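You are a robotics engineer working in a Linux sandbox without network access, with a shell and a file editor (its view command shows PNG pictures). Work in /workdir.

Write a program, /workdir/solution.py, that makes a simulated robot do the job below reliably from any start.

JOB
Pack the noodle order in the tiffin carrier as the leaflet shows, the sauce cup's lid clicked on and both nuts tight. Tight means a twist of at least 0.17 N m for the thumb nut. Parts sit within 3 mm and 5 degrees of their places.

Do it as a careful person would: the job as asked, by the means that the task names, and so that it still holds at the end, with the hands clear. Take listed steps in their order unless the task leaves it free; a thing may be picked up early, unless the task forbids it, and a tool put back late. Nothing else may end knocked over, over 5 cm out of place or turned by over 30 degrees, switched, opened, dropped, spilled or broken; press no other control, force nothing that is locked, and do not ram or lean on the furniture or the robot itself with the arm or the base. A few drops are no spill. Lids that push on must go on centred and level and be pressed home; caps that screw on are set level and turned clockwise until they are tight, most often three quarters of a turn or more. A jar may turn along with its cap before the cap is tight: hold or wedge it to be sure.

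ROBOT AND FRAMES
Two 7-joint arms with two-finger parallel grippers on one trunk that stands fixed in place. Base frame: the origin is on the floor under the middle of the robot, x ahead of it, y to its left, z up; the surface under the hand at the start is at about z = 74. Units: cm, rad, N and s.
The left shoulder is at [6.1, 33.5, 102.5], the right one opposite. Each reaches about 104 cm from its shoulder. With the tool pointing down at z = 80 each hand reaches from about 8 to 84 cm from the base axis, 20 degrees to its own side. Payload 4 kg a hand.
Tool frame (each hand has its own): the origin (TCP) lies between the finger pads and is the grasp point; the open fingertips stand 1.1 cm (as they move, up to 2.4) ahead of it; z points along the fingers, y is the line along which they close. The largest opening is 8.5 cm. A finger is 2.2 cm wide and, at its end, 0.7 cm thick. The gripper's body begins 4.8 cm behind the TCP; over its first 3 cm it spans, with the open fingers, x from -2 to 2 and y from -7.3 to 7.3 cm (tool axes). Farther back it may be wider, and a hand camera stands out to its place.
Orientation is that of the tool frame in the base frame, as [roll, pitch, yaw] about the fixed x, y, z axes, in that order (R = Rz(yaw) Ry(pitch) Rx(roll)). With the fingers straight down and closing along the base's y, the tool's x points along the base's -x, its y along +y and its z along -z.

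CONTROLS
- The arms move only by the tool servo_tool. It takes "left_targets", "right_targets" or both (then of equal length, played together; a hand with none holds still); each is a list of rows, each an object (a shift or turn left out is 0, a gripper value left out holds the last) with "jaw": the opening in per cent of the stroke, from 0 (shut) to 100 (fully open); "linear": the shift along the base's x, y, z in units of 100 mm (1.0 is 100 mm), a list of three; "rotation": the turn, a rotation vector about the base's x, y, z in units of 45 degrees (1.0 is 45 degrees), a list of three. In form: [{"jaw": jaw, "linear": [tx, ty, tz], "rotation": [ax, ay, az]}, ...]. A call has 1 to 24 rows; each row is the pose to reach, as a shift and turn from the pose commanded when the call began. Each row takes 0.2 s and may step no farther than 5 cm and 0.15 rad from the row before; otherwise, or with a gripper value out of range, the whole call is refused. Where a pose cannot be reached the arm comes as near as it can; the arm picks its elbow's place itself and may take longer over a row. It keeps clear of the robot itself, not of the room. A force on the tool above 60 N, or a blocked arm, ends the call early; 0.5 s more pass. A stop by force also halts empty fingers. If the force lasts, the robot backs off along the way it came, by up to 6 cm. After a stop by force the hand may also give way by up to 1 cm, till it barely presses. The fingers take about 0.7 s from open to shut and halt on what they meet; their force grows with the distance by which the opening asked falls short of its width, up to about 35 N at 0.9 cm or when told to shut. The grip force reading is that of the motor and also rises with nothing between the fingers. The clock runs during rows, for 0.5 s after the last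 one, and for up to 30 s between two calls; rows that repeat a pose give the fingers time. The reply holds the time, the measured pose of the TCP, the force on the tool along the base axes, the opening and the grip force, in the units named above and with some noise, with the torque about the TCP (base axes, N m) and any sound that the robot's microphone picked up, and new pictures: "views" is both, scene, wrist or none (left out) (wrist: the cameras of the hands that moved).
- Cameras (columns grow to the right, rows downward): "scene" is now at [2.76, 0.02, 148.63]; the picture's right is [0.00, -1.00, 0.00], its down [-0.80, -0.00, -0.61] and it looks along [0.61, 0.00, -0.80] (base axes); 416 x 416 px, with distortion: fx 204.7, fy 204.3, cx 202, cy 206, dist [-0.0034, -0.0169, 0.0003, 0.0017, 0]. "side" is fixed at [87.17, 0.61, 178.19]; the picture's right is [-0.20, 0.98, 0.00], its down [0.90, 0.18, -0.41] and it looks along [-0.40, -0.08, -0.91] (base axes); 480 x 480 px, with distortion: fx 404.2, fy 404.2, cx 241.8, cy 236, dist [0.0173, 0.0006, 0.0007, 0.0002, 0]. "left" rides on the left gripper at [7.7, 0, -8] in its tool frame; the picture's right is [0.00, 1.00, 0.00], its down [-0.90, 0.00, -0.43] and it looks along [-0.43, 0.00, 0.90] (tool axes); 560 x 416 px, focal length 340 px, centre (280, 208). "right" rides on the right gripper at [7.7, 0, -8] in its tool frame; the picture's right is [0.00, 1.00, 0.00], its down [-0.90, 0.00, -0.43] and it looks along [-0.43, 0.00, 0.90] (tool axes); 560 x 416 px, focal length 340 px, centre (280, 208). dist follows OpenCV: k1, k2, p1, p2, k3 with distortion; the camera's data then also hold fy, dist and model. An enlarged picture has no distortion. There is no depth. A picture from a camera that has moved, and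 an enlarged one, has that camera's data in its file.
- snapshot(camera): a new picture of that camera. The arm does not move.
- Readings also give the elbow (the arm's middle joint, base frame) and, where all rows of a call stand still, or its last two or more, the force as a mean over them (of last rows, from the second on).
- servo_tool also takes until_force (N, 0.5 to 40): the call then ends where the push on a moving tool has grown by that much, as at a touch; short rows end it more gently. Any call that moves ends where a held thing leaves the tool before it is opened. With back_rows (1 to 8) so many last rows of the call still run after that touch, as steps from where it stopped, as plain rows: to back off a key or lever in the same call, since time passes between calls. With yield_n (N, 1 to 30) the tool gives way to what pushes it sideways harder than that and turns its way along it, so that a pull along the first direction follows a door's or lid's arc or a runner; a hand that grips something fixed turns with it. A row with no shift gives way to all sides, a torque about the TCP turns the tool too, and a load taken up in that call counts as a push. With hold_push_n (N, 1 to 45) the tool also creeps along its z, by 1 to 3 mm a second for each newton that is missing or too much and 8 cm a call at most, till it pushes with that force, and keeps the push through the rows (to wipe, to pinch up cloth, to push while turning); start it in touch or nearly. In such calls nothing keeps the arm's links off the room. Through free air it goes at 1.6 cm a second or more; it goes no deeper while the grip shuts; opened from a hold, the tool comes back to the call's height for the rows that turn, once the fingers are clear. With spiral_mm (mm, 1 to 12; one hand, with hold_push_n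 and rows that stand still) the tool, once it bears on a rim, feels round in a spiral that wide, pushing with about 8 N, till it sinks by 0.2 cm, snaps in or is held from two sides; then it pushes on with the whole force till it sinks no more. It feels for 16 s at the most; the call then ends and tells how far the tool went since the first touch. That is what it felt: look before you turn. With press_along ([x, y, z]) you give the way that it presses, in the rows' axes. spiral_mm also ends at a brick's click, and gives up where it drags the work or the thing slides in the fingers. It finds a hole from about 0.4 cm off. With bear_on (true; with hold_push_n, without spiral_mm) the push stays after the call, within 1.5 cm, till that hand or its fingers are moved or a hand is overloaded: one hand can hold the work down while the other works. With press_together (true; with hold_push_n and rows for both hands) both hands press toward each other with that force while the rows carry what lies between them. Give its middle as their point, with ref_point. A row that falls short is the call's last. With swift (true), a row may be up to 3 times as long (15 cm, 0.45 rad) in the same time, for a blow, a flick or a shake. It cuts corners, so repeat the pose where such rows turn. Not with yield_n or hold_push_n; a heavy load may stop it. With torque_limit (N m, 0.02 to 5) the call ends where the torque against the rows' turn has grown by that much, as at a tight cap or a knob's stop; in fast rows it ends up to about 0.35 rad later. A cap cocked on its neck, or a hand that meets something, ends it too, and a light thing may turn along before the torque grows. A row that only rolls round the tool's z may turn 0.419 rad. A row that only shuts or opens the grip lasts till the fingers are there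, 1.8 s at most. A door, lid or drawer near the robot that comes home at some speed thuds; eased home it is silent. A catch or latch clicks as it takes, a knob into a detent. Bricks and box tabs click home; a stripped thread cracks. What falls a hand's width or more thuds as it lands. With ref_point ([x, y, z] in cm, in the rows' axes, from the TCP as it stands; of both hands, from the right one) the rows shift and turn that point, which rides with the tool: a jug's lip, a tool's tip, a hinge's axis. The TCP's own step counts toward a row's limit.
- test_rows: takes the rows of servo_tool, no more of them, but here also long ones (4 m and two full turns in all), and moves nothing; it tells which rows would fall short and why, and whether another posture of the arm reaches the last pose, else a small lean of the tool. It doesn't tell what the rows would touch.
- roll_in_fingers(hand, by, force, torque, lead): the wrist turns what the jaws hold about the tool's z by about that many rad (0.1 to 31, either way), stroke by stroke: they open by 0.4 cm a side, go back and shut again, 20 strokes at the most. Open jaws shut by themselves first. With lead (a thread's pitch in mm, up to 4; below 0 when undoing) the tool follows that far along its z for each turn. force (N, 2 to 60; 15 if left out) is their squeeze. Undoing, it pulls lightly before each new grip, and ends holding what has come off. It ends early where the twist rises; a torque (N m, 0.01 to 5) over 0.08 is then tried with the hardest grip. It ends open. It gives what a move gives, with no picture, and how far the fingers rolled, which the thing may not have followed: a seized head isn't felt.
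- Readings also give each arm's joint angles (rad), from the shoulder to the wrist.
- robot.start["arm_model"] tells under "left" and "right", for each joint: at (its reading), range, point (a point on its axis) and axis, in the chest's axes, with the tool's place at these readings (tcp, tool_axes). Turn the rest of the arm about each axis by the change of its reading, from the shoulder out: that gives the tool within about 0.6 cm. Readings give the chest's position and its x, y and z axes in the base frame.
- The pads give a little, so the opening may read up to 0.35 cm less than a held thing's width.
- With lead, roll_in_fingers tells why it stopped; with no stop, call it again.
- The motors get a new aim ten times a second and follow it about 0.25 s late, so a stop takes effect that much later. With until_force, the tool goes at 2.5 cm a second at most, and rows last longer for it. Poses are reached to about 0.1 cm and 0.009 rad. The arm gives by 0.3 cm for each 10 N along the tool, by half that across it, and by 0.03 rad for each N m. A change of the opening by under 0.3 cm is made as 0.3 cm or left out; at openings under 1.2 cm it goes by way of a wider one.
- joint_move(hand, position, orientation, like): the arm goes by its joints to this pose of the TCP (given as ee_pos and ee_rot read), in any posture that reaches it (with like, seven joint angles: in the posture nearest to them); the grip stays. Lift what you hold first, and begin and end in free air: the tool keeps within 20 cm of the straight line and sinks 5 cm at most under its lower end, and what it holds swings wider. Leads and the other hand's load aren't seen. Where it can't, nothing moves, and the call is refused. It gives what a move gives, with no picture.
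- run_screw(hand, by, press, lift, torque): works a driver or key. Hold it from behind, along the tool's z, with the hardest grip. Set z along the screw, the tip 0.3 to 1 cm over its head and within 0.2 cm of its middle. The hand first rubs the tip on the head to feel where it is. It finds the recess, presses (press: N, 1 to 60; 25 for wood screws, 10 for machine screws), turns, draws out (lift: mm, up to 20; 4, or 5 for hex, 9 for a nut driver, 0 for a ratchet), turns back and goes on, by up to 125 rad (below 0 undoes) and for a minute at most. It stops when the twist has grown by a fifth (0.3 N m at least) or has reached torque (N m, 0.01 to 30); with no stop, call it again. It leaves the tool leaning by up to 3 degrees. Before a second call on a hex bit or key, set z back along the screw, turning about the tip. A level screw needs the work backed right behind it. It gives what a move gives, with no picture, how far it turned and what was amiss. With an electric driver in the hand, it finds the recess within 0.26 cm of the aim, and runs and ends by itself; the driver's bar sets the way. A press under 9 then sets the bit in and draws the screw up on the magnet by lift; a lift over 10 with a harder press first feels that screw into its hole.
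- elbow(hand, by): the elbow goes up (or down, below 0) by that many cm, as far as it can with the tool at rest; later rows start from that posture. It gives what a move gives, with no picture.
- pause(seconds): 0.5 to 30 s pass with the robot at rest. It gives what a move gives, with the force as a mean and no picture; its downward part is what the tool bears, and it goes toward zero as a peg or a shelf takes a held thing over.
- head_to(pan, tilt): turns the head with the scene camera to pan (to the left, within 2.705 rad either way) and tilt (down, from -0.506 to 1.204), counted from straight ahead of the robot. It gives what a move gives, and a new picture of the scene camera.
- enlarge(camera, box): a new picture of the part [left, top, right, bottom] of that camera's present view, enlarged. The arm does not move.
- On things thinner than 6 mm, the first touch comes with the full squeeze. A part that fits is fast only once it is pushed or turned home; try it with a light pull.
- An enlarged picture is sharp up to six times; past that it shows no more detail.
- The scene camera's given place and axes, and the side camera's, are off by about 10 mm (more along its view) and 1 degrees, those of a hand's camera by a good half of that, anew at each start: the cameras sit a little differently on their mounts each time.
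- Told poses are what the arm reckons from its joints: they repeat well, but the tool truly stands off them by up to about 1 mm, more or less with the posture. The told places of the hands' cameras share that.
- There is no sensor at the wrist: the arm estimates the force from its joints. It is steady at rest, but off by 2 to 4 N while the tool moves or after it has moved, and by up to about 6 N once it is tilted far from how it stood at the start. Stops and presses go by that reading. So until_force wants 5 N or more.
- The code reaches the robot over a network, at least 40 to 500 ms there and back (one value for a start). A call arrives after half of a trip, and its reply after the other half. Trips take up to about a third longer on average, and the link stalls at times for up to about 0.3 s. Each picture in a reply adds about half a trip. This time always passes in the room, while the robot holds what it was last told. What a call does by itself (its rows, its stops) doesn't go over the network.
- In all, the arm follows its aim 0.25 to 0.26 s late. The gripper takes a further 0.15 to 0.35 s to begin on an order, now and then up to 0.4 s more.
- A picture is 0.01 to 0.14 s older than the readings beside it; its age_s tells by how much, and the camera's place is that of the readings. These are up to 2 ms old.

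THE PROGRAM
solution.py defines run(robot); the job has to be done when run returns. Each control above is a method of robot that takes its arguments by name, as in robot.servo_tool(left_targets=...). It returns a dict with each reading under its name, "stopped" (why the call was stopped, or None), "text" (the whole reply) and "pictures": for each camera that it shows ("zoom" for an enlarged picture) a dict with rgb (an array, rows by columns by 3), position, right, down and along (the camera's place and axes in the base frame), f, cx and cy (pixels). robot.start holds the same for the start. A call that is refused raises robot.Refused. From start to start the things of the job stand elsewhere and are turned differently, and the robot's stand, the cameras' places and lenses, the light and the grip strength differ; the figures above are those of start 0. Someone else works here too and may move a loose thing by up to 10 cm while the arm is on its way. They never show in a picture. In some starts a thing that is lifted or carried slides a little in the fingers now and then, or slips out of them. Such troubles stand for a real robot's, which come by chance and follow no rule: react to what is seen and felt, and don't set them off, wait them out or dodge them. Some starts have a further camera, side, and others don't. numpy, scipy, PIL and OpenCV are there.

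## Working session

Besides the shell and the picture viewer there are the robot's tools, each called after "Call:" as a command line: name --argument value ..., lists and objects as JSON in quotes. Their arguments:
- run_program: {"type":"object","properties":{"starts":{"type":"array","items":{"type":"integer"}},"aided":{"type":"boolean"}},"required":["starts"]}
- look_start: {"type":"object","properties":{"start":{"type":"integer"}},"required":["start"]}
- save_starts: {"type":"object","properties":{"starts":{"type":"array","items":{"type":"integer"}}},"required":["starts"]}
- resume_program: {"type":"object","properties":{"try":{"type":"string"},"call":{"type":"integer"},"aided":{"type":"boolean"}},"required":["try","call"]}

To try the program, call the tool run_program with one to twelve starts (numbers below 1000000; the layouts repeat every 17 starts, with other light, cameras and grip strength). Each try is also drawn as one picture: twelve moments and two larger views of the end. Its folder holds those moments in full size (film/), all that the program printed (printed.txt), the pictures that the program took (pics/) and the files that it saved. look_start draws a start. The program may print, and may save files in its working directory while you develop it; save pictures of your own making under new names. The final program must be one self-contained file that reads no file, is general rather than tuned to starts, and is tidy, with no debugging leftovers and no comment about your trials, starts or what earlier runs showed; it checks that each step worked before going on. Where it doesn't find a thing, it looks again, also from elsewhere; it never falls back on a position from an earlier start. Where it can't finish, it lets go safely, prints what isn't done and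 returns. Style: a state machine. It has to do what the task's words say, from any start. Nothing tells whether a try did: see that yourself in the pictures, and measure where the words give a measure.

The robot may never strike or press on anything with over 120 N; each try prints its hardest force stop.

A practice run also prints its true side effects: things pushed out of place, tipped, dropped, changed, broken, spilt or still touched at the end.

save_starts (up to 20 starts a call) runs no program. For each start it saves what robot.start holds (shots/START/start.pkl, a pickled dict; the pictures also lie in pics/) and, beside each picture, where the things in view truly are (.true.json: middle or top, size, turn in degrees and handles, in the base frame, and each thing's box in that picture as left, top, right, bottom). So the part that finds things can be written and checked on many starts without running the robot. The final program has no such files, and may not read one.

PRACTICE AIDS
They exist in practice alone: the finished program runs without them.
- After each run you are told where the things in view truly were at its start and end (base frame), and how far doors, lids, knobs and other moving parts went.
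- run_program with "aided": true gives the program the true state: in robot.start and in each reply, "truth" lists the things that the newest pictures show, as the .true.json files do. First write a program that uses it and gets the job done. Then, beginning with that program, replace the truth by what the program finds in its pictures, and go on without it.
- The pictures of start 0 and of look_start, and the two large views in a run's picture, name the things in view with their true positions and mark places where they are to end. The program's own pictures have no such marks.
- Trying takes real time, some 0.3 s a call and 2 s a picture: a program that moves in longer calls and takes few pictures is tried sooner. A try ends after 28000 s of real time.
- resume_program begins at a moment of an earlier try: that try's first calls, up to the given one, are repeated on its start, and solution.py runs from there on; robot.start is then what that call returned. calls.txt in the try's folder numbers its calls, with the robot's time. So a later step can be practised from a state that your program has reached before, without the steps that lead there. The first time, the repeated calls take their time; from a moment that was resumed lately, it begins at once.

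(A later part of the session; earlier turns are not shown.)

Call:
run_program --starts '[91,94,95,96,97,98,99,100,101,102]' --aided true

```text
start 91: the program ran to its end; ended at 1537 s after 677 calls; force stops 0; side effects: none; picture: runs/044_start91/film.png
truly, at the start (base frame, cm): tiffin frame middle [59.1, -2.6, 83.6], turned -119.0 degrees; green tin middle [46.3, 25.5, 76.6], turned -96.0 degrees; yellow tin middle [63.0, -23.8, 76.6], turned -90.0 degrees; red tin middle [61.7, 17.3, 76.6], turned -88.0 degrees; meatball skewer middle [38.2, 3.1, 75.8], turned 125.0 degrees; noodle nest middle [44.0, -11.3, 76.2], turned 171.0 degrees; chilli sauce cup middle [47.0, -40.0, 75.4], turned 97.0 degrees; tiffin lid middle [47.2, -22.7, 75.2], turned 19.0 degrees; carrying handle middle [66.2, 31.0, 77.5], turned -21.0 degrees; cup lid middle [55.7, -37.0, 74.5], turned -155.0 degrees; thumb nut middle [78.8, -37.8, 74.7], turned 171.0 degrees; thumb nut middle [65.0, -37.8, 74.7], turned 68.0 degrees; serving board middle [43.7, -2.7, 74.4], turned -88.0 degrees; leaflet middle [82.7, -5.1, 87.3], turned -96.0 degrees
truly, at the end (base frame, cm): tiffin frame middle [59.2, -2.5, 83.6], turned -120.0 degrees; green tin middle [59.1, -2.5, 77.4], turned -120.0 degrees; yellow tin middle [59.3, -2.5, 82.2], turned -120.0 degrees; red tin middle [59.2, -2.5, 87.0], turned 60.0 degrees; meatball skewer middle [59.1, -2.4, 76.8], turned -119.0 degrees; noodle nest middle [59.4, -2.5, 81.7], turned 172.0 degrees; chilli sauce cup middle [59.5, -2.4, 86.5], turned 97.0 degrees; tiffin lid middle [59.3, -2.4, 90.2], turned 19.0 degrees; carrying handle middle [59.2, -2.5, 93.4], turned 61.0 degrees; cup lid middle [59.5, -2.4, 87.7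], turned -157.0 degrees; thumb nut middle [55.8, -8.4, 92.7], turned 55.0 degrees; thumb nut middle [62.5, 3.4, 92.7], turned 53.0 degrees; handle board middle [28.7, -69.3, 81.3], turned -90.0 degrees; table number middle [23.7, -69.3, 79.3], turned -90.0 degrees; slotted stand middle [26.5, -69.3, 76.0], turned -90.0 degrees; noodle tray middle [57.0, 66.5, 74.9], turned -90.0 degrees
The order is packed and both nuts are tight.

start 94: the program ran to its end; ended at 1537 s after 692 calls; force stops 0; side effects: none; picture: runs/044_start94/film.png
truly, at the start (base frame, cm): tiffin frame middle [60.0, 1.7, 83.6], turned 108.0 degrees; green tin middle [46.9, 20.9, 76.6], turned -157.0 degrees; yellow tin middle [64.7, -25.6, 76.6], turned -79.0 degrees; red tin middle [66.3, 25.6, 76.6], turned 77.0 degrees; meatball skewer middle [40.9, 3.3, 76.0], turned 156.0 degrees; noodle nest middle [41.3, -31.7, 75.4], turned -179.0 degrees; chilli sauce cup middle [52.4, -35.1, 75.4], turned -115.0 degrees; tiffin lid middle [45.1, -19.2, 75.2], turned 0.0 degrees; carrying handle middle [50.1, 38.5, 77.5], turned 136.0 degrees; cup lid middle [81.4, -30.0, 74.5], turned -179.0 degrees; thumb nut middle [74.8, -40.3, 74.7], turned -174.0 degrees; thumb nut middle [57.9, -13.5, 74.7], turned -72.0 degrees; serving board middle [45.1, -1.4, 74.4], turned -95.0 degrees; leaflet middle [86.4, -0.8, 87.3], turned -95.0 degrees
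truly, at the end (base frame, cm): tiffin frame middle [60.1, 1.6, 83.6], turned 109.0 degrees; green tin middle [60.1, 1.6, 77.4], turned -71.0 degrees; yellow tin middle [60.1, 1.6, 82.2], turned -71.0 degrees; red tin middle [60.0, 1.5, 87.0], turned -71.0 degrees; meatball skewer middle [60.1, 1.6, 76.8], turned 109.0 degrees; noodle nest middle [59.9, 1.6, 81.7], turned 168.0 degrees; chilli sauce cup middle [60.2, 1.6, 86.5], turned -126.0 degrees; tiffin lid middle [60.1, 1.4, 90.2], turned -11.0 degrees; carrying handle middle [60.0, 1.5, 93.4], turned 109.0 degrees; cup lid middle [60.2, 1.6, 87.7], turned 142.0 degrees; thumb nut middle [62.3, -4.9, 92.7], turned 142.0 degrees; thumb nut middle [57.8, 8.0, 92.7], turned -169.0 degrees; handle board middle [28.7, -69.3, 81.3], turned -90.0 degrees; table number middle [23.7, -69.3, 79.3], turned -90.0 degrees; tomato sauce bottle middle [13.0, -61.3, 81.0], turned -90.0 degrees; slotted stand middle [26.5, -69.3, 76.0], turned -90.0 degrees
THREAD: a part slipped out of the left hand
The order is packed and both nuts are tight.

start 95: the program ran to its end; ended at 1806 s after 754 calls; force stops 0; side effects: none; picture: runs/044_start95/film.png
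truly, at the start (base frame, cm): tiffin frame middle [68.0, -3.7, 83.6], turned -106.0 degrees; green tin middle [49.9, 19.3, 76.6], turned -89.0 degrees; yellow tin middle [67.3, -24.4, 76.6], turned -87.0 degrees; red tin middle [68.7, 17.4, 76.6], turned -103.0 degrees; meatball skewer middle [44.4, 4.3, 76.1], turned 41.0 degrees; noodle nest middle [48.4, -10.4, 76.2], turned 81.0 degrees; chilli sauce cup middle [45.3, -42.8, 75.4], turned -47.0 degrees; tiffin lid middle [52.4, -22.1, 75.2], turned -79.0 degrees; carrying handle middle [53.6, 32.7, 77.5], turned 18.0 degrees; cup lid middle [63.6, -41.6, 74.5], turned 50.0 degrees; thumb nut middle [83.1, -39.4, 74.7], turned -165.0 degrees; thumb nut middle [56.6, -31.7, 74.7], turned 168.0 degrees; serving board middle [47.9, -1.5, 74.4], turned -90.0 degrees
truly, at the end (base frame, cm): tiffin frame middle [61.7, -5.3, 83.6], turned -90.0 degrees; green tin middle [61.7, -5.3, 77.4], turned -90.0 degrees; yellow tin middle [61.7, -5.3, 82.2], turned -90.0 degrees; red tin middle [61.7, -5.4, 87.0], turned -90.0 degrees; meatball skewer middle [61.8, -5.4, 76.8], turned -91.0 degrees; noodle nest middle [61.8, -5.3, 81.7], turned 66.0 degrees; chilli sauce cup middle [61.8, -5.3, 86.5], turned -81.0 degrees; tiffin lid middle [61.6, -5.4, 90.2], turned -79.0 degrees; carrying handle middle [61.7, -5.4, 93.4], turned -90.0 degrees; cup lid middle [61.8, -5.4, 87.8], turned 15.0 degrees; thumb nut middle [61.7, -12.1, 92.7], turned -127.0 degrees; thumb nut middle [61.8, 1.5, 92.7], turned -164.0 degrees; handle board middle [33.7, -69.3, 81.3], turned -90.0 degrees; tomato sauce bottle middle [18.0, -61.3, 81.0], turned -90.0 degrees; table number middle [28.7, -69.3, 79.3], turned -90.0 degrees; slotted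 stand middle [31.5, -69.3, 76.0], turned -90.0 degrees
SET_IN: the skewer does not lie in the hand as it should
CHECK: the frame is not where it was
THREAD: a part slipped out of the left hand
The order is packed and both nuts are tight.

start 96: the program ran to its end; ended at 1562 s after 695 calls; force stops 0; side effects: none; picture: runs/044_start96/film.png
truly, at the start (base frame, cm): tiffin frame middle [59.6, -2.5, 83.6], turned 25.0 degrees; green tin middle [48.6, 21.4, 76.6], turned 149.0 degrees; yellow tin middle [60.4, -24.4, 76.6], turned -102.0 degrees; red tin middle [74.2, 28.1, 76.6], turned 17.0 degrees; meatball skewer middle [44.7, -10.1, 76.1], turned 97.0 degrees; noodle nest middle [36.9, -12.3, 76.0], turned -16.0 degrees; chilli sauce cup middle [43.0, -40.7, 75.4], turned 111.0 degrees; tiffin lid middle [44.5, -26.1, 75.2], turned 9.0 degrees; carrying handle middle [53.9, 41.9, 77.5], turned 141.0 degrees; cup lid middle [57.2, -39.3, 74.5], turned -146.0 degrees; thumb nut middle [50.1, -40.5, 74.7], turned 64.0 degrees; thumb nut middle [77.0, -28.2, 74.7], turned 173.0 degrees; serving board middle [42.3, -3.1, 74.4], turned -90.0 degrees
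truly, at the end (base frame, cm): tiffin frame middle [57.6, -1.0, 83.6], turned 88.0 degrees; green tin middle [57.6, -1.1, 77.4], turned -92.0 degrees; yellow tin middle [57.7, -1.1, 82.2], turned -92.0 degrees; red tin middle [57.6, -1.1, 87.0], turned 88.0 degrees; meatball skewer middle [57.6, -1.2, 76.8], turned 89.0 degrees; noodle nest middle [57.6, -1.0, 81.7], turned -17.0 degrees; chilli sauce cup middle [57.7, -1.0, 86.5], turned 139.0 degrees; tiffin lid middle [57.6, -1.1, 90.2], turned 7.0 degrees; carrying handle middle [57.7, -1.1, 93.4], turned -92.0 degrees; cup lid middle [57.7, -1.0, 87.8], turned -178.0 degrees; thumb nut middle [57.8, 5.7, 92.7], turned 86.0 degrees; thumb nut middle [57.4, -7.8, 92.7], turned -162.0 degrees; handle board middle [28.7, -69.3, 81.3], turned -90.0 degrees; table number middle [23.7, -69.3, 79.3], turned -90.0 degrees; tomato sauce bottle middle [13.0, -61.3, 81.0], turned -90.0 degrees; slotted stand middle [26.5, -69.3, 76.0], turned -90.0 degrees
TAKE: a part slipped out of the right hand
The order is packed and both nuts are tight.

start 97: the program ran to its end; ended at 1568 s after 719 calls; force stops 0; side effects: none; picture: runs/044_start97/film.png
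truly, at the start (base frame, cm): tiffin frame middle [65.3, -11.1, 83.6], turned 20.0 degrees; green tin middle [50.8, 12.5, 76.6], turned -149.0 degrees; yellow tin middle [67.2, -29.4, 76.6], turned -93.0 degrees; red tin middle [68.8, 12.3, 76.6], turned 84.0 degrees; meatball skewer middle [48.5, -10.7, 76.1], turned -7.0 degrees; noodle nest middle [58.0, -42.0, 75.4], turned 85.0 degrees; chilli sauce cup middle [68.8, -45.4, 75.4], turned -99.0 degrees; tiffin lid middle [49.5, -30.7, 75.2], turned -104.0 degrees; carrying handle middle [83.0, 26.3, 77.5], turned -173.0 degrees; cup lid middle [48.5, -45.0, 74.5], turned 14.0 degrees; thumb nut middle [83.2, -48.3, 74.7], turned 48.0 degrees; thumb nut middle [85.5, -39.0, 74.7], turned -27.0 degrees; serving board middle [48.6, -8.2, 74.4], turned -94.0 degrees; handle board middle [33.7, -74.3, 81.3], turned -90.0 degrees; leaflet middle [89.5, -7.6, 87.3], turned -86.0 degrees; tomato sauce bottle middle [18.0, -66.3, 81.0], turned -90.0 degrees
truly, at the end (base frame, cm): tiffin frame middle [62.6, -6.5, 83.6], turned 89.0 degrees; green tin middle [62.6, -6.4, 77.4], turned 89.0 degrees; yellow tin middle [62.6, -6.5, 82.2], turned -91.0 degrees; red tin middle [62.6, -6.5, 87.0], turned 89.0 degrees; meatball skewer middle [62.6, -6.4, 76.8], turned -90.0 degrees; noodle nest middle [62.5, -6.5, 81.7], turned 40.0 degrees; chilli sauce cup middle [62.6, -6.5, 86.5], turned -70.0 degrees; tiffin lid middle [62.6, -6.5, 90.2], turned -105.0 degrees; carrying handle middle [62.6, -6.5, 93.4], turned 89.0 degrees; cup lid middle [62.5, -6.4, 87.8], turned 43.0 degrees; thumb nut middle [62.5, -13.3, 92.7], turned 91.0 degrees; thumb nut middle [62.7, 0.3, 92.7], turned -13.0 degrees; tomato sauce bottle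 middle [18.0, -66.3, 81.0], turned -90.0 degrees; handle board middle [33.7, -74.3, 81.3], turned -90.0 degrees; table number middle [28.7, -74.3, 79.3], turned -90.0 degrees; noodle tray middle [62.0, 61.5, 74.9], turned -90.0 degrees
TAKE: the noodle nest is not where it was
The order is packed and both nuts are tight.

start 98: the program ran to its end; ended at 1872 s after 746 calls; force stops 0; side effects: none; picture: runs/044_start98/film.png
truly, at the start (base frame, cm): tiffin frame middle [58.0, -5.7, 83.6], turned 87.0 degrees; green tin middle [43.8, 22.0, 76.6], turned 100.0 degrees; yellow tin middle [77.0, -36.4, 76.6], turned -136.0 degrees; red tin middle [60.7, 17.0, 76.6], turned 7.0 degrees; meatball skewer middle [42.8, -3.8, 76.1], turned -44.0 degrees; noodle nest middle [41.1, -13.0, 76.0], turned 171.0 degrees; chilli sauce cup middle [70.9, -16.1, 75.4], turned -95.0 degrees; tiffin lid middle [45.9, -31.2, 75.2], turned -49.0 degrees; carrying handle middle [62.5, 33.8, 77.5], turned 94.0 degrees; cup lid middle [61.1, -21.1, 74.5], turned -3.0 degrees; thumb nut middle [48.4, -42.0, 74.7], turned 81.0 degrees; thumb nut middle [71.9, -2.6, 74.7], turned 26.0 degrees; serving board middle [42.3, -2.1, 74.4], turned -96.0 degrees
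truly, at the end (base frame, cm): tiffin frame middle [57.9, -5.7, 83.6], turned 85.0 degrees; green tin middle [57.9, -5.7, 77.4], turned -95.0 degrees; yellow tin middle [57.9, -5.6, 82.2], turned -95.0 degrees; red tin middle [58.0, -5.8, 87.0], turned -95.0 degrees; meatball skewer middle [58.0, -5.8, 76.8], turned -94.0 degrees; noodle nest middle [58.0, -5.6, 81.7], turned -163.0 degrees; chilli sauce cup middle [58.1, -5.6, 86.5], turned -70.0 degrees; tiffin lid middle [58.0, -5.7, 90.2], turned -54.0 degrees; carrying handle middle [57.9, -5.7, 93.4], turned -95.0 degrees; cup lid middle [58.0, -5.7, 87.8], turned 36.0 degrees; thumb nut middle [58.5, 1.1, 92.7], turned 81.0 degrees; thumb nut middle [57.3, -12.5, 92.7], turned -64.0 degrees; handle board middle [28.7, -69.3, 81.3], turned -90.0 degrees; table number middle [23.7, -69.3, 79.3], turned -90.0 degrees; slotted stand middle [26.5, -69.3, 76.0], turned -90.0 degrees; noodle tray middle [57.0, 66.5, 74.9], turned -90.0 degrees
TIGHTEN: the frame is not where it was
The order is packed and both nuts are tight.

start 99: the program ran to its end; ended at 1492 s after 709 calls; force stops 0; side effects: none; picture: runs/044_start99/film.png
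truly, at the start (base frame, cm): tiffin frame middle [61.4, -7.5, 83.6], turned -100.0 degrees; green tin middle [47.6, 18.9, 76.6], turned 82.0 degrees; yellow tin middle [62.0, -27.5, 76.6], turned 167.0 degrees; red tin middle [67.6, 30.2, 76.6], turned 179.0 degrees; meatball skewer middle [47.4, -1.2, 76.1], turned 171.0 degrees; noodle nest middle [65.2, 7.5, 75.4], turned 146.0 degrees; chilli sauce cup middle [41.0, -40.8, 75.4], turned -38.0 degrees; tiffin lid middle [44.2, -25.9, 75.2], turned -21.0 degrees; carrying handle middle [36.4, -1.0, 77.5], turned -90.0 degrees; cup lid middle [49.5, -39.8, 74.5], turned -71.0 degrees; thumb nut middle [64.9, -37.6, 74.7], turned 175.0 degrees; thumb nut middle [77.7, -41.8, 74.7], turned 32.0 degrees; serving board middle [44.0, -3.0, 74.4], turned -90.0 degrees
truly, at the end (base frame, cm): tiffin frame middle [61.3, -7.5, 83.6], turned -101.0 degrees; green tin middle [61.4, -7.5, 77.4], turned 79.0 degrees; yellow tin middle [61.3, -7.5, 82.2], turned -101.0 degrees; red tin middle [61.2, -7.6, 87.0], turned -101.0 degrees; meatball skewer middle [61.5, -7.6, 76.8], turned -101.0 degrees; noodle nest middle [61.3, -7.3, 81.7], turned 135.0 degrees; chilli sauce cup middle [61.3, -7.5, 86.5], turned -18.0 degrees; tiffin lid middle [61.2, -7.6, 90.2], turned -32.0 degrees; carrying handle middle [61.2, -7.6, 93.4], turned 79.0 degrees; cup lid middle [61.3, -7.5, 87.8], turned -52.0 degrees; thumb nut middle [62.6, -0.9, 92.8], turned 120.0 degrees; thumb nut middle [60.0, -14.2, 92.6], turned 41.0 degrees; handle board middle [28.7, -69.3, 81.3], turned -90.0 degrees; table number middle [23.7, -69.3, 79.3], turned -90.0 degrees; tomato sauce bottle middle [13.0, -61.3, 81.0], turned -90.0 degrees; slotted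 stand middle [26.5, -69.3, 76.0], turned -90.0 degrees
The order is packed and both nuts are tight.

start 100: the program ran to its end; ended at 1624 s after 673 calls; force stops 0; side effects: none; picture: runs/044_start100/film.png
truly, at the start (base frame, cm): tiffin frame middle [62.0, -7.2, 83.6], turned 11.0 degrees; green tin middle [46.8, 17.8, 76.6], turned -24.0 degrees; yellow tin middle [61.7, -24.3, 76.6], turned -85.0 degrees; red tin middle [65.9, 11.0, 76.6], turned -87.0 degrees; meatball skewer middle [40.9, 1.6, 76.1], turned 159.0 degrees; noodle nest middle [42.1, -10.7, 76.2], turned -14.0 degrees; chilli sauce cup middle [61.2, -39.5, 75.4], turned -116.0 degrees; tiffin lid middle [46.9, -24.0, 75.2], turned -79.0 degrees; carrying handle middle [51.5, 32.6, 77.5], turned -165.0 degrees; cup lid middle [73.4, -40.5, 74.5], turned 115.0 degrees; thumb nut middle [72.9, -22.0, 74.7], turned -167.0 degrees; thumb nut middle [79.0, -27.1, 74.7], turned 166.0 degrees; serving board middle [44.9, -3.8, 74.4], turned -83.0 degrees; leaflet middle [87.7, -2.5, 87.3], turned -90.0 degrees; handle board middle [28.7, -69.3, 81.3], turned -90.0 degrees
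truly, at the end (base frame, cm): tiffin frame middle [57.8, -1.6, 83.6], turned 88.0 degrees; green tin middle [57.8, -1.7, 77.4], turned 88.0 degrees; yellow tin middle [57.9, -1.6, 82.2], turned 89.0 degrees; red tin middle [57.8, -1.7, 87.0], turned 89.0 degrees; meatball skewer middle [57.6, -1.7, 76.8], turned 89.0 degrees; noodle nest middle [57.8, -1.6, 81.7], turned 13.0 degrees; chilli sauce cup middle [57.8, -1.6, 86.5], turned -88.0 degrees; tiffin lid middle [57.8, -1.7, 90.2], turned -81.0 degrees; carrying handle middle [57.7, -1.6, 93.4], turned -92.0 degrees; cup lid middle [57.8, -1.6, 87.8], turned 84.0 degrees; thumb nut middle [57.6, -8.4, 92.7], turned -95.0 degrees; thumb nut middle [58.0, 5.2, 92.7], turned 125.0 degrees; handle board middle [28.7, -69.3, 81.3], turned -90.0 degrees; table number middle [23.7, -69.3, 79.3], turned -90.0 degrees; tomato sauce bottle middle [13.0, -61.3, 81.0], turned -90.0 degrees; slotted stand middle [26.5, -69.3, 76.0], turned -90.0 degrees
The order is packed and both nuts are tight.

start 101: the program ran to its end; ended at 1711 s after 783 calls; force stops 0; side effects: none; picture: runs/044_start101/film.png
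truly, at the start (base frame, cm): tiffin frame middle [68.0, -0.9, 83.6], turned -77.0 degrees; green tin middle [48.7, 20.5, 76.6], turned -101.0 degrees; yellow tin middle [69.1, -19.4, 76.6], turned 13.0 degrees; red tin middle [66.5, 20.6, 76.6], turned -70.0 degrees; meatball skewer middle [43.6, -1.6, 75.2], turned -80.0 degrees; noodle nest middle [53.9, -5.1, 76.2], turned -171.0 degrees; chilli sauce cup middle [48.2, -41.1, 75.4], turned 71.0 degrees; tiffin lid middle [52.5, -22.5, 75.2], turned -85.0 degrees; carrying handle middle [57.5, 34.7, 77.5], turned 16.0 degrees; cup lid middle [60.1, -34.7, 74.5], turned -70.0 degrees; thumb nut middle [61.9, -42.8, 74.7], turned -166.0 degrees; thumb nut middle [70.5, -34.7, 74.7], turned 45.0 degrees; serving board middle [51.6, -3.6, 74.4], turned -91.0 degrees
truly, at the end (base frame, cm): tiffin frame middle [62.8, 5.6, 83.6], turned -94.0 degrees; green tin middle [62.8, 5.5, 77.4], turned -94.0 degrees; yellow tin middle [62.8, 5.6, 82.2], turned 86.0 degrees; red tin middle [62.8, 5.5, 87.0], turned 85.0 degrees; meatball skewer middle [62.6, 5.4, 76.7], turned -94.0 degrees; noodle nest middle [62.8, 5.4, 81.7], turned 129.0 degrees; chilli sauce cup middle [62.9, 5.5, 86.5], turned -36.0 degrees; tiffin lid middle [62.9, 5.6, 90.2], turned -90.0 degrees; carrying handle middle [62.8, 5.6, 93.4], turned -94.0 degrees; cup lid middle [62.9, 5.5, 87.8], turned -90.0 degrees; thumb nut middle [62.3, -1.2, 92.7], turned -132.0 degrees; thumb nut middle [63.3, 12.4, 92.7], turned 129.0 degrees; handle board middle [33.7, -69.3, 81.3], turned -90.0 degrees; tomato sauce bottle middle [18.0, -61.3, 81.0], turned -90.0 degrees; table number middle [28.7, -69.3, 79.3], turned -90.0 degrees; slotted stand middle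 [31.5, -69.3, 76.0], turned -90.0 degrees
TAKE: the sauce cup is not where it was
THREAD: the handle is stuck above its seat
The order is packed and both nuts are tight.

start 102: the program ran to its end; ended at 1646 s after 795 calls; force stops 0; side effects: none; picture: runs/044_start102/film.png
truly, at the start (base frame, cm): tiffin frame middle [63.9, -1.0, 83.6], turned -5.0 degrees; green tin middle [43.7, 23.7, 76.6], turned 50.0 degrees; yellow tin middle [64.1, -21.3, 76.6], turned -123.0 degrees; red tin middle [64.7, 21.4, 76.6], turned -98.0 degrees; meatball skewer middle [48.7, -4.6, 76.0], turned -5.0 degrees; noodle nest middle [41.9, -14.6, 75.9], turned 68.0 degrees; chilli sauce cup middle [48.4, -38.0, 75.4], turned -62.0 degrees; tiffin lid middle [46.7, -26.6, 75.2], turned 168.0 degrees; carrying handle middle [56.7, 38.2, 77.5], turned -167.0 degrees; cup lid middle [68.6, -40.5, 74.5], turned -67.0 degrees; thumb nut middle [40.1, -41.5, 74.7], turned 150.0 degrees; thumb nut middle [50.9, -45.3, 74.7], turned -58.0 degrees; serving board middle [44.0, -3.0, 74.4], turned -90.0 degrees
truly, at the end (base frame, cm): tiffin frame middle [57.8, 3.1, 83.6], turned 103.0 degrees; green tin middle [57.9, 3.1, 77.4], turned -77.0 degrees; yellow tin middle [57.8, 3.1, 82.2], turned 103.0 degrees; red tin middle [57.8, 3.1, 87.0], turned 103.0 degrees; meatball skewer middle [57.8, 3.0, 76.8], turned 103.0 degrees; noodle nest middle [57.6, 3.0, 81.7], turned 132.0 degrees; chilli sauce cup middle [57.6, 2.9, 86.5], turned 42.0 degrees; tiffin lid middle [57.9, 3.0, 90.2], turned 152.0 degrees; carrying handle middle [57.7, 3.1, 93.4], turned 103.0 degrees; cup lid middle [57.6, 2.9, 87.8], turned -85.0 degrees; thumb nut middle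 [59.3, -3.5, 92.7], turned 95.0 degrees; thumb nut middle [56.3, 9.7, 92.7], turned -162.0 degrees; handle board middle [28.7, -69.3, 81.3], turned -90.0 degrees; table number middle [23.7, -69.3, 79.3], turned -90.0 degrees; slotted stand middle [26.5, -69.3, 76.0], turned -90.0 degrees; noodle tray middle [57.0, 66.5, 74.9], turned -90.0 degrees
SET_IN: a part slipped out of the right hand
SET_IN: a part slipped out of the right hand
TAKE: the sauce cup is not where it was
THREAD: a part slipped out of the left hand
THREAD: a part slipped out of the left hand
The order is packed and both nuts are tight.
```

```bash
cd /workdir; ls; ls dev; ls -d */ | head -50
```

```text
dev
pics
runs
shots
solution.py
start0
G.pkl
G2.pkl
G_cam.pkl
G_ee.pkl
G_eepos.pkl
a1.py
as1.py
base.py
build.py
c1.py
c2.py
c3.py
c4.py
c5.py
cl.py
col.py
ct.py
ct2.py
d1.py
data.py
dh.py
dims.py
dr.py
drops.py
e1.py
e2.py
e3.py
food.pkl
food_views.pkl
g1.py
g2.py
g3.py
g4.py
g5.py
grip1.py
h46.py
h91.py
ht.py
kin.py
lab.py
lay.py
lay2.py
layouts.pkl
leaf.py
lg.sh
m1.py
mksurv.py
mont.py
mounts.pkl
mounts2.pkl
mounts3.pkl
names.py
nb.py
nc.py
off.py
p1.py
p2.py
pl.py
pr.sh
py
src
src_028
src_030
src_031
src_035
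src_037
src_039
src_old
st.py
sub.py
surveys.pkl
sv.py
t_cal.py
t_data.py
t_mech.py
t_n2.py
t_nut.py
t_q.py
t_x.py
tab.py
tl.py
tr.py
tw.py
v1.py
vw.py
x1.py
x2.py
x3.py
x4.py
xlib.py
dev/
pics/
runs/
shots/
start0/
```

```bash
cd /workdir/dev; cat lg.sh; cat ht.py; cat dr.py; wc -l src/*
```

```text
#!/bin/bash
# lg.sh run from to [grep]
awk -v a=$2 -v b=$3 '$1>=a && $1<=b' /workdir/runs/$1/log.txt | sed -E 's/q467.*sw [-0-9]*//; s/([0-9]\.[0-9]{3})[0-9]+/\1/g; s/ +/ /g; s/\[ /[/g; s/ \]/]/g; s/^ ?([0-9]+) [0-9.]+/\1/; s/stopped in row ([0-9]+) \([a-z]+ hand\):/S\1/; s/the torque grew by the amount asked.*/TQ/; s/ wall [0-9]+//; s/ servo//' | grep -v '== CHOOSE\|== PLAN' | grep -E "${4:-.}" | if [ -z "$L" ]; then sed -E 's/ lean \[[^]]*\]//; s/ Tz [-0-9.]+//'; else cat; fi | cut -c1-${W:-190}
# per stroke near the end: wrist turn counted / true advance of the nut, * = halt
import glob,re,sys,numpy as np
for run in sorted(sum((glob.glob('/workdir/runs/%s*'%a) for a in sys.argv[1:]),[])):
    L=open(run+'/log.txt').read().split('\n'); ev=[]; side=None; pos=None
    for l in L:
        if '== TIGHTEN' in l: ev.append(('visit',l.split()[4][0]))
        m=re.match(r'\s*\d+\s+[\d.]+ ([lr]) roll_ \[(.*?)\].*rolled: (\S+)',l)
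        if m: ev.append(('roll',m[1],np.array(m[2].split(),float)[:2],'stopped' in l,float(m[3])))
        m=re.search(r'TRUTH thumb nut \[(.*?)\] (\S+)',l)
        if m and ev: ev.append(('t',np.array(m[1].split(','),float)[:2],float(m[2])))
        m=re.search(r'screwed (\d+)',l)
        if m: ev.append(('s',int(m[1])))
    out=[];free=0;false=0
    for i,e in enumerate(ev):
        if e[0]=='visit': out.append('|')
        if e[0]!='roll': continue
        near=lambda seq: next((x[2] for x in seq if x[0]=='t' and np.linalg.norm(x[1]-e[2])<3),None)
        a,b=near(ev[i::-1]),near(ev[i:]); s=next((x[1] for x in ev[i:] if x[0]=='s'),0)
        if a is None or b is None: continue
        adv=(a-b+60)%360-60
        if s<1780: free+=1; false+=e[3]
        if e[3] or adv<84 and s>1780: out.append('%s%d:%d%s'%(e[1],s,adv,'*'*e[3]))
    if free: print(run[-11:],'false %d/%d'%(false,free),' '.join(out))
# drift of the contents while the nuts are tightened
import pickle,glob,sys,re,numpy as np
for run in sorted(sum((glob.glob('/workdir/runs/%s*'%a) for a in sys.argv[1:]),[])):
    try: f=open(run+'/views.pkl','rb')
    except: continue
    rows=[]
    while True:
        try: d=pickle.load(f)
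        except EOFError: break
        if not d['tag'].startswith('TIGHTEN'): continue
        T={t['name']:t for t in d['truth'] or []}
        if all(n in T for n in ('noodle nest','chilli sauce cup','tiffin frame')):
            rows.append((d['call'],[np.array(T[n]['centre'][:2])-T['tiffin frame']['centre'][:2] for n in ('noodle nest','chilli sauce cup')]))
    L=open(run+'/log.txt').read().split('\n'); seq=[];cur=None
    for l in L:
        if '== TIGHTEN' in l: seq.append([l.split()[4][0]])
        m=re.search(r'screwed (\d+) (\d)',l)
        if m and seq: seq[-1].append('%s%s'%(m[1],'*' if m[2]!='0' else ''))
    if not rows: continue
    print(run[-11:],'drift %.1f %.1f'%tuple(np.linalg.norm(rows[-1][1][k]-rows[0][1][k]) for k in (0,1)),' | '.join(s[0]+' '+' '.join(s[1:][-4:] if any('*' in x for x in s) else s[-1:]) for s in seq))
    37 src/05_debug.py
   125 src/10_math.py
    77 src/15_hull.py
   223 src/20_arm.py
    69 src/25_outline.py
   214 src/30_view.py
    64 src/35_mount.py
   220 src/40_parts.py
    87 src/50_find.py
   126 src/55_scene.py
   273 src/60_plan.py
   723 src/70_job.py
  2238 total
```

```bash
cd /workdir/dev; ./py ht.py 044; ./py dr.py 044
```

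```text
44_start100 false 0/40 | | | l2211:67* l2219:1* | r2136:40* r2149:6* | l2230:0* l2243:0*
44_start101 false 0/40 | | | l2156:62* l2159:11* | r2147:38* r2158:-3* | l2163:2* l2168:1*
44_start102 false 0/40 | | | l2221:74 l2239:3* l2263:7* | r2131:80 r2148:36* r2167:3* | l2289:0* l2314:0*
044_start91 false 0/40 | | | l2204:72* l2205:1* | r2154:23* r2168:9* | l2221:0* l2236:0*
044_start94 false 0/40 | | | l2202:75* l2204:8* | r2173:24* r2185:8* | l2206:1* l2208:0*
044_start95 false 0/40 | | | l2213:71* l2225:4* | r2137:26* r2148:6* | l2238:0* l2252:0*
044_start96 false 0/40 | | | l2206:68* l2218:0* | r2136:44* r2144:4* | l2230:0* l2245:0*
044_start97 false 0/40 | | | l2136:51* l2141:11* | r2145:43* r2153:2* | l2143:1* l2146:1*
044_start98 false 0/40 | | | | l2218:87* l2230:-2* | r2144:34* r2160:3* | l2243:0* l2257:2*
044_start99 false 0/40 | | | l1901:37* l1902:1* | l1911:8* l1917:-3* | r2410:15* r2428:6* | l1923:1* l1929:0*
44_start100 drift 0.1 0.0 f 1776 | s 2041 | f 2043 2131 2211* 2219* | s 2130 2136* 2149* | f 2230* 2243*
44_start101 drift 0.1 0.1 f 1774 | s 2043 | f 2042 2130 2156* 2159* | s 2131 2147* 2158* | f 2163* 2168*
44_start102 drift 0.2 0.3 f 1776 | s 2043 | f 2131 2221 2239* 2263* | s 2131 2148* 2167* | f 2289* 2314*
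044_start91 drift 0.1 0.2 f 1776 | s 2043 | f 2043 2132 2204* 2205* | s 2131 2154* 2168* | f 2221* 2236*
044_start94 drift 0.1 0.0 f 1776 | s 2044 | f 2042 2131 2202* 2204* | s 2132 2173* 2185* | f 2206* 2208*
044_start95 drift 0.0 0.1 f 1776 | s 2044 | f 2042 2131 2213* 2225* | s 2132 2137* 2148* | f 2238* 2252*
044_start96 drift 0.0 0.1 f 1776 | s 2043 | f 2042 2131 2206* 2218* | s 2131 2136* 2144* | f 2230* 2245*
044_start97 drift 0.1 0.0 f 1776 | s 2042 | f 2043 2131 2136* 2141* | s 2131 2145* 2153* | f 2143* 2146*
044_start98 drift 0.1 0.1 f f | f 1776 | s 2042 | f 2042 2131 2218* 2230* | s 2131 2144* 2160* | f 2243* 2257*
044_start99 drift 0.0 0.0 f 1776 | s 2042 | f 1865 1901* 1902* | f 1911* 1917* | s 2308 2397 2410* 2428* | f 1923* 1929*
```

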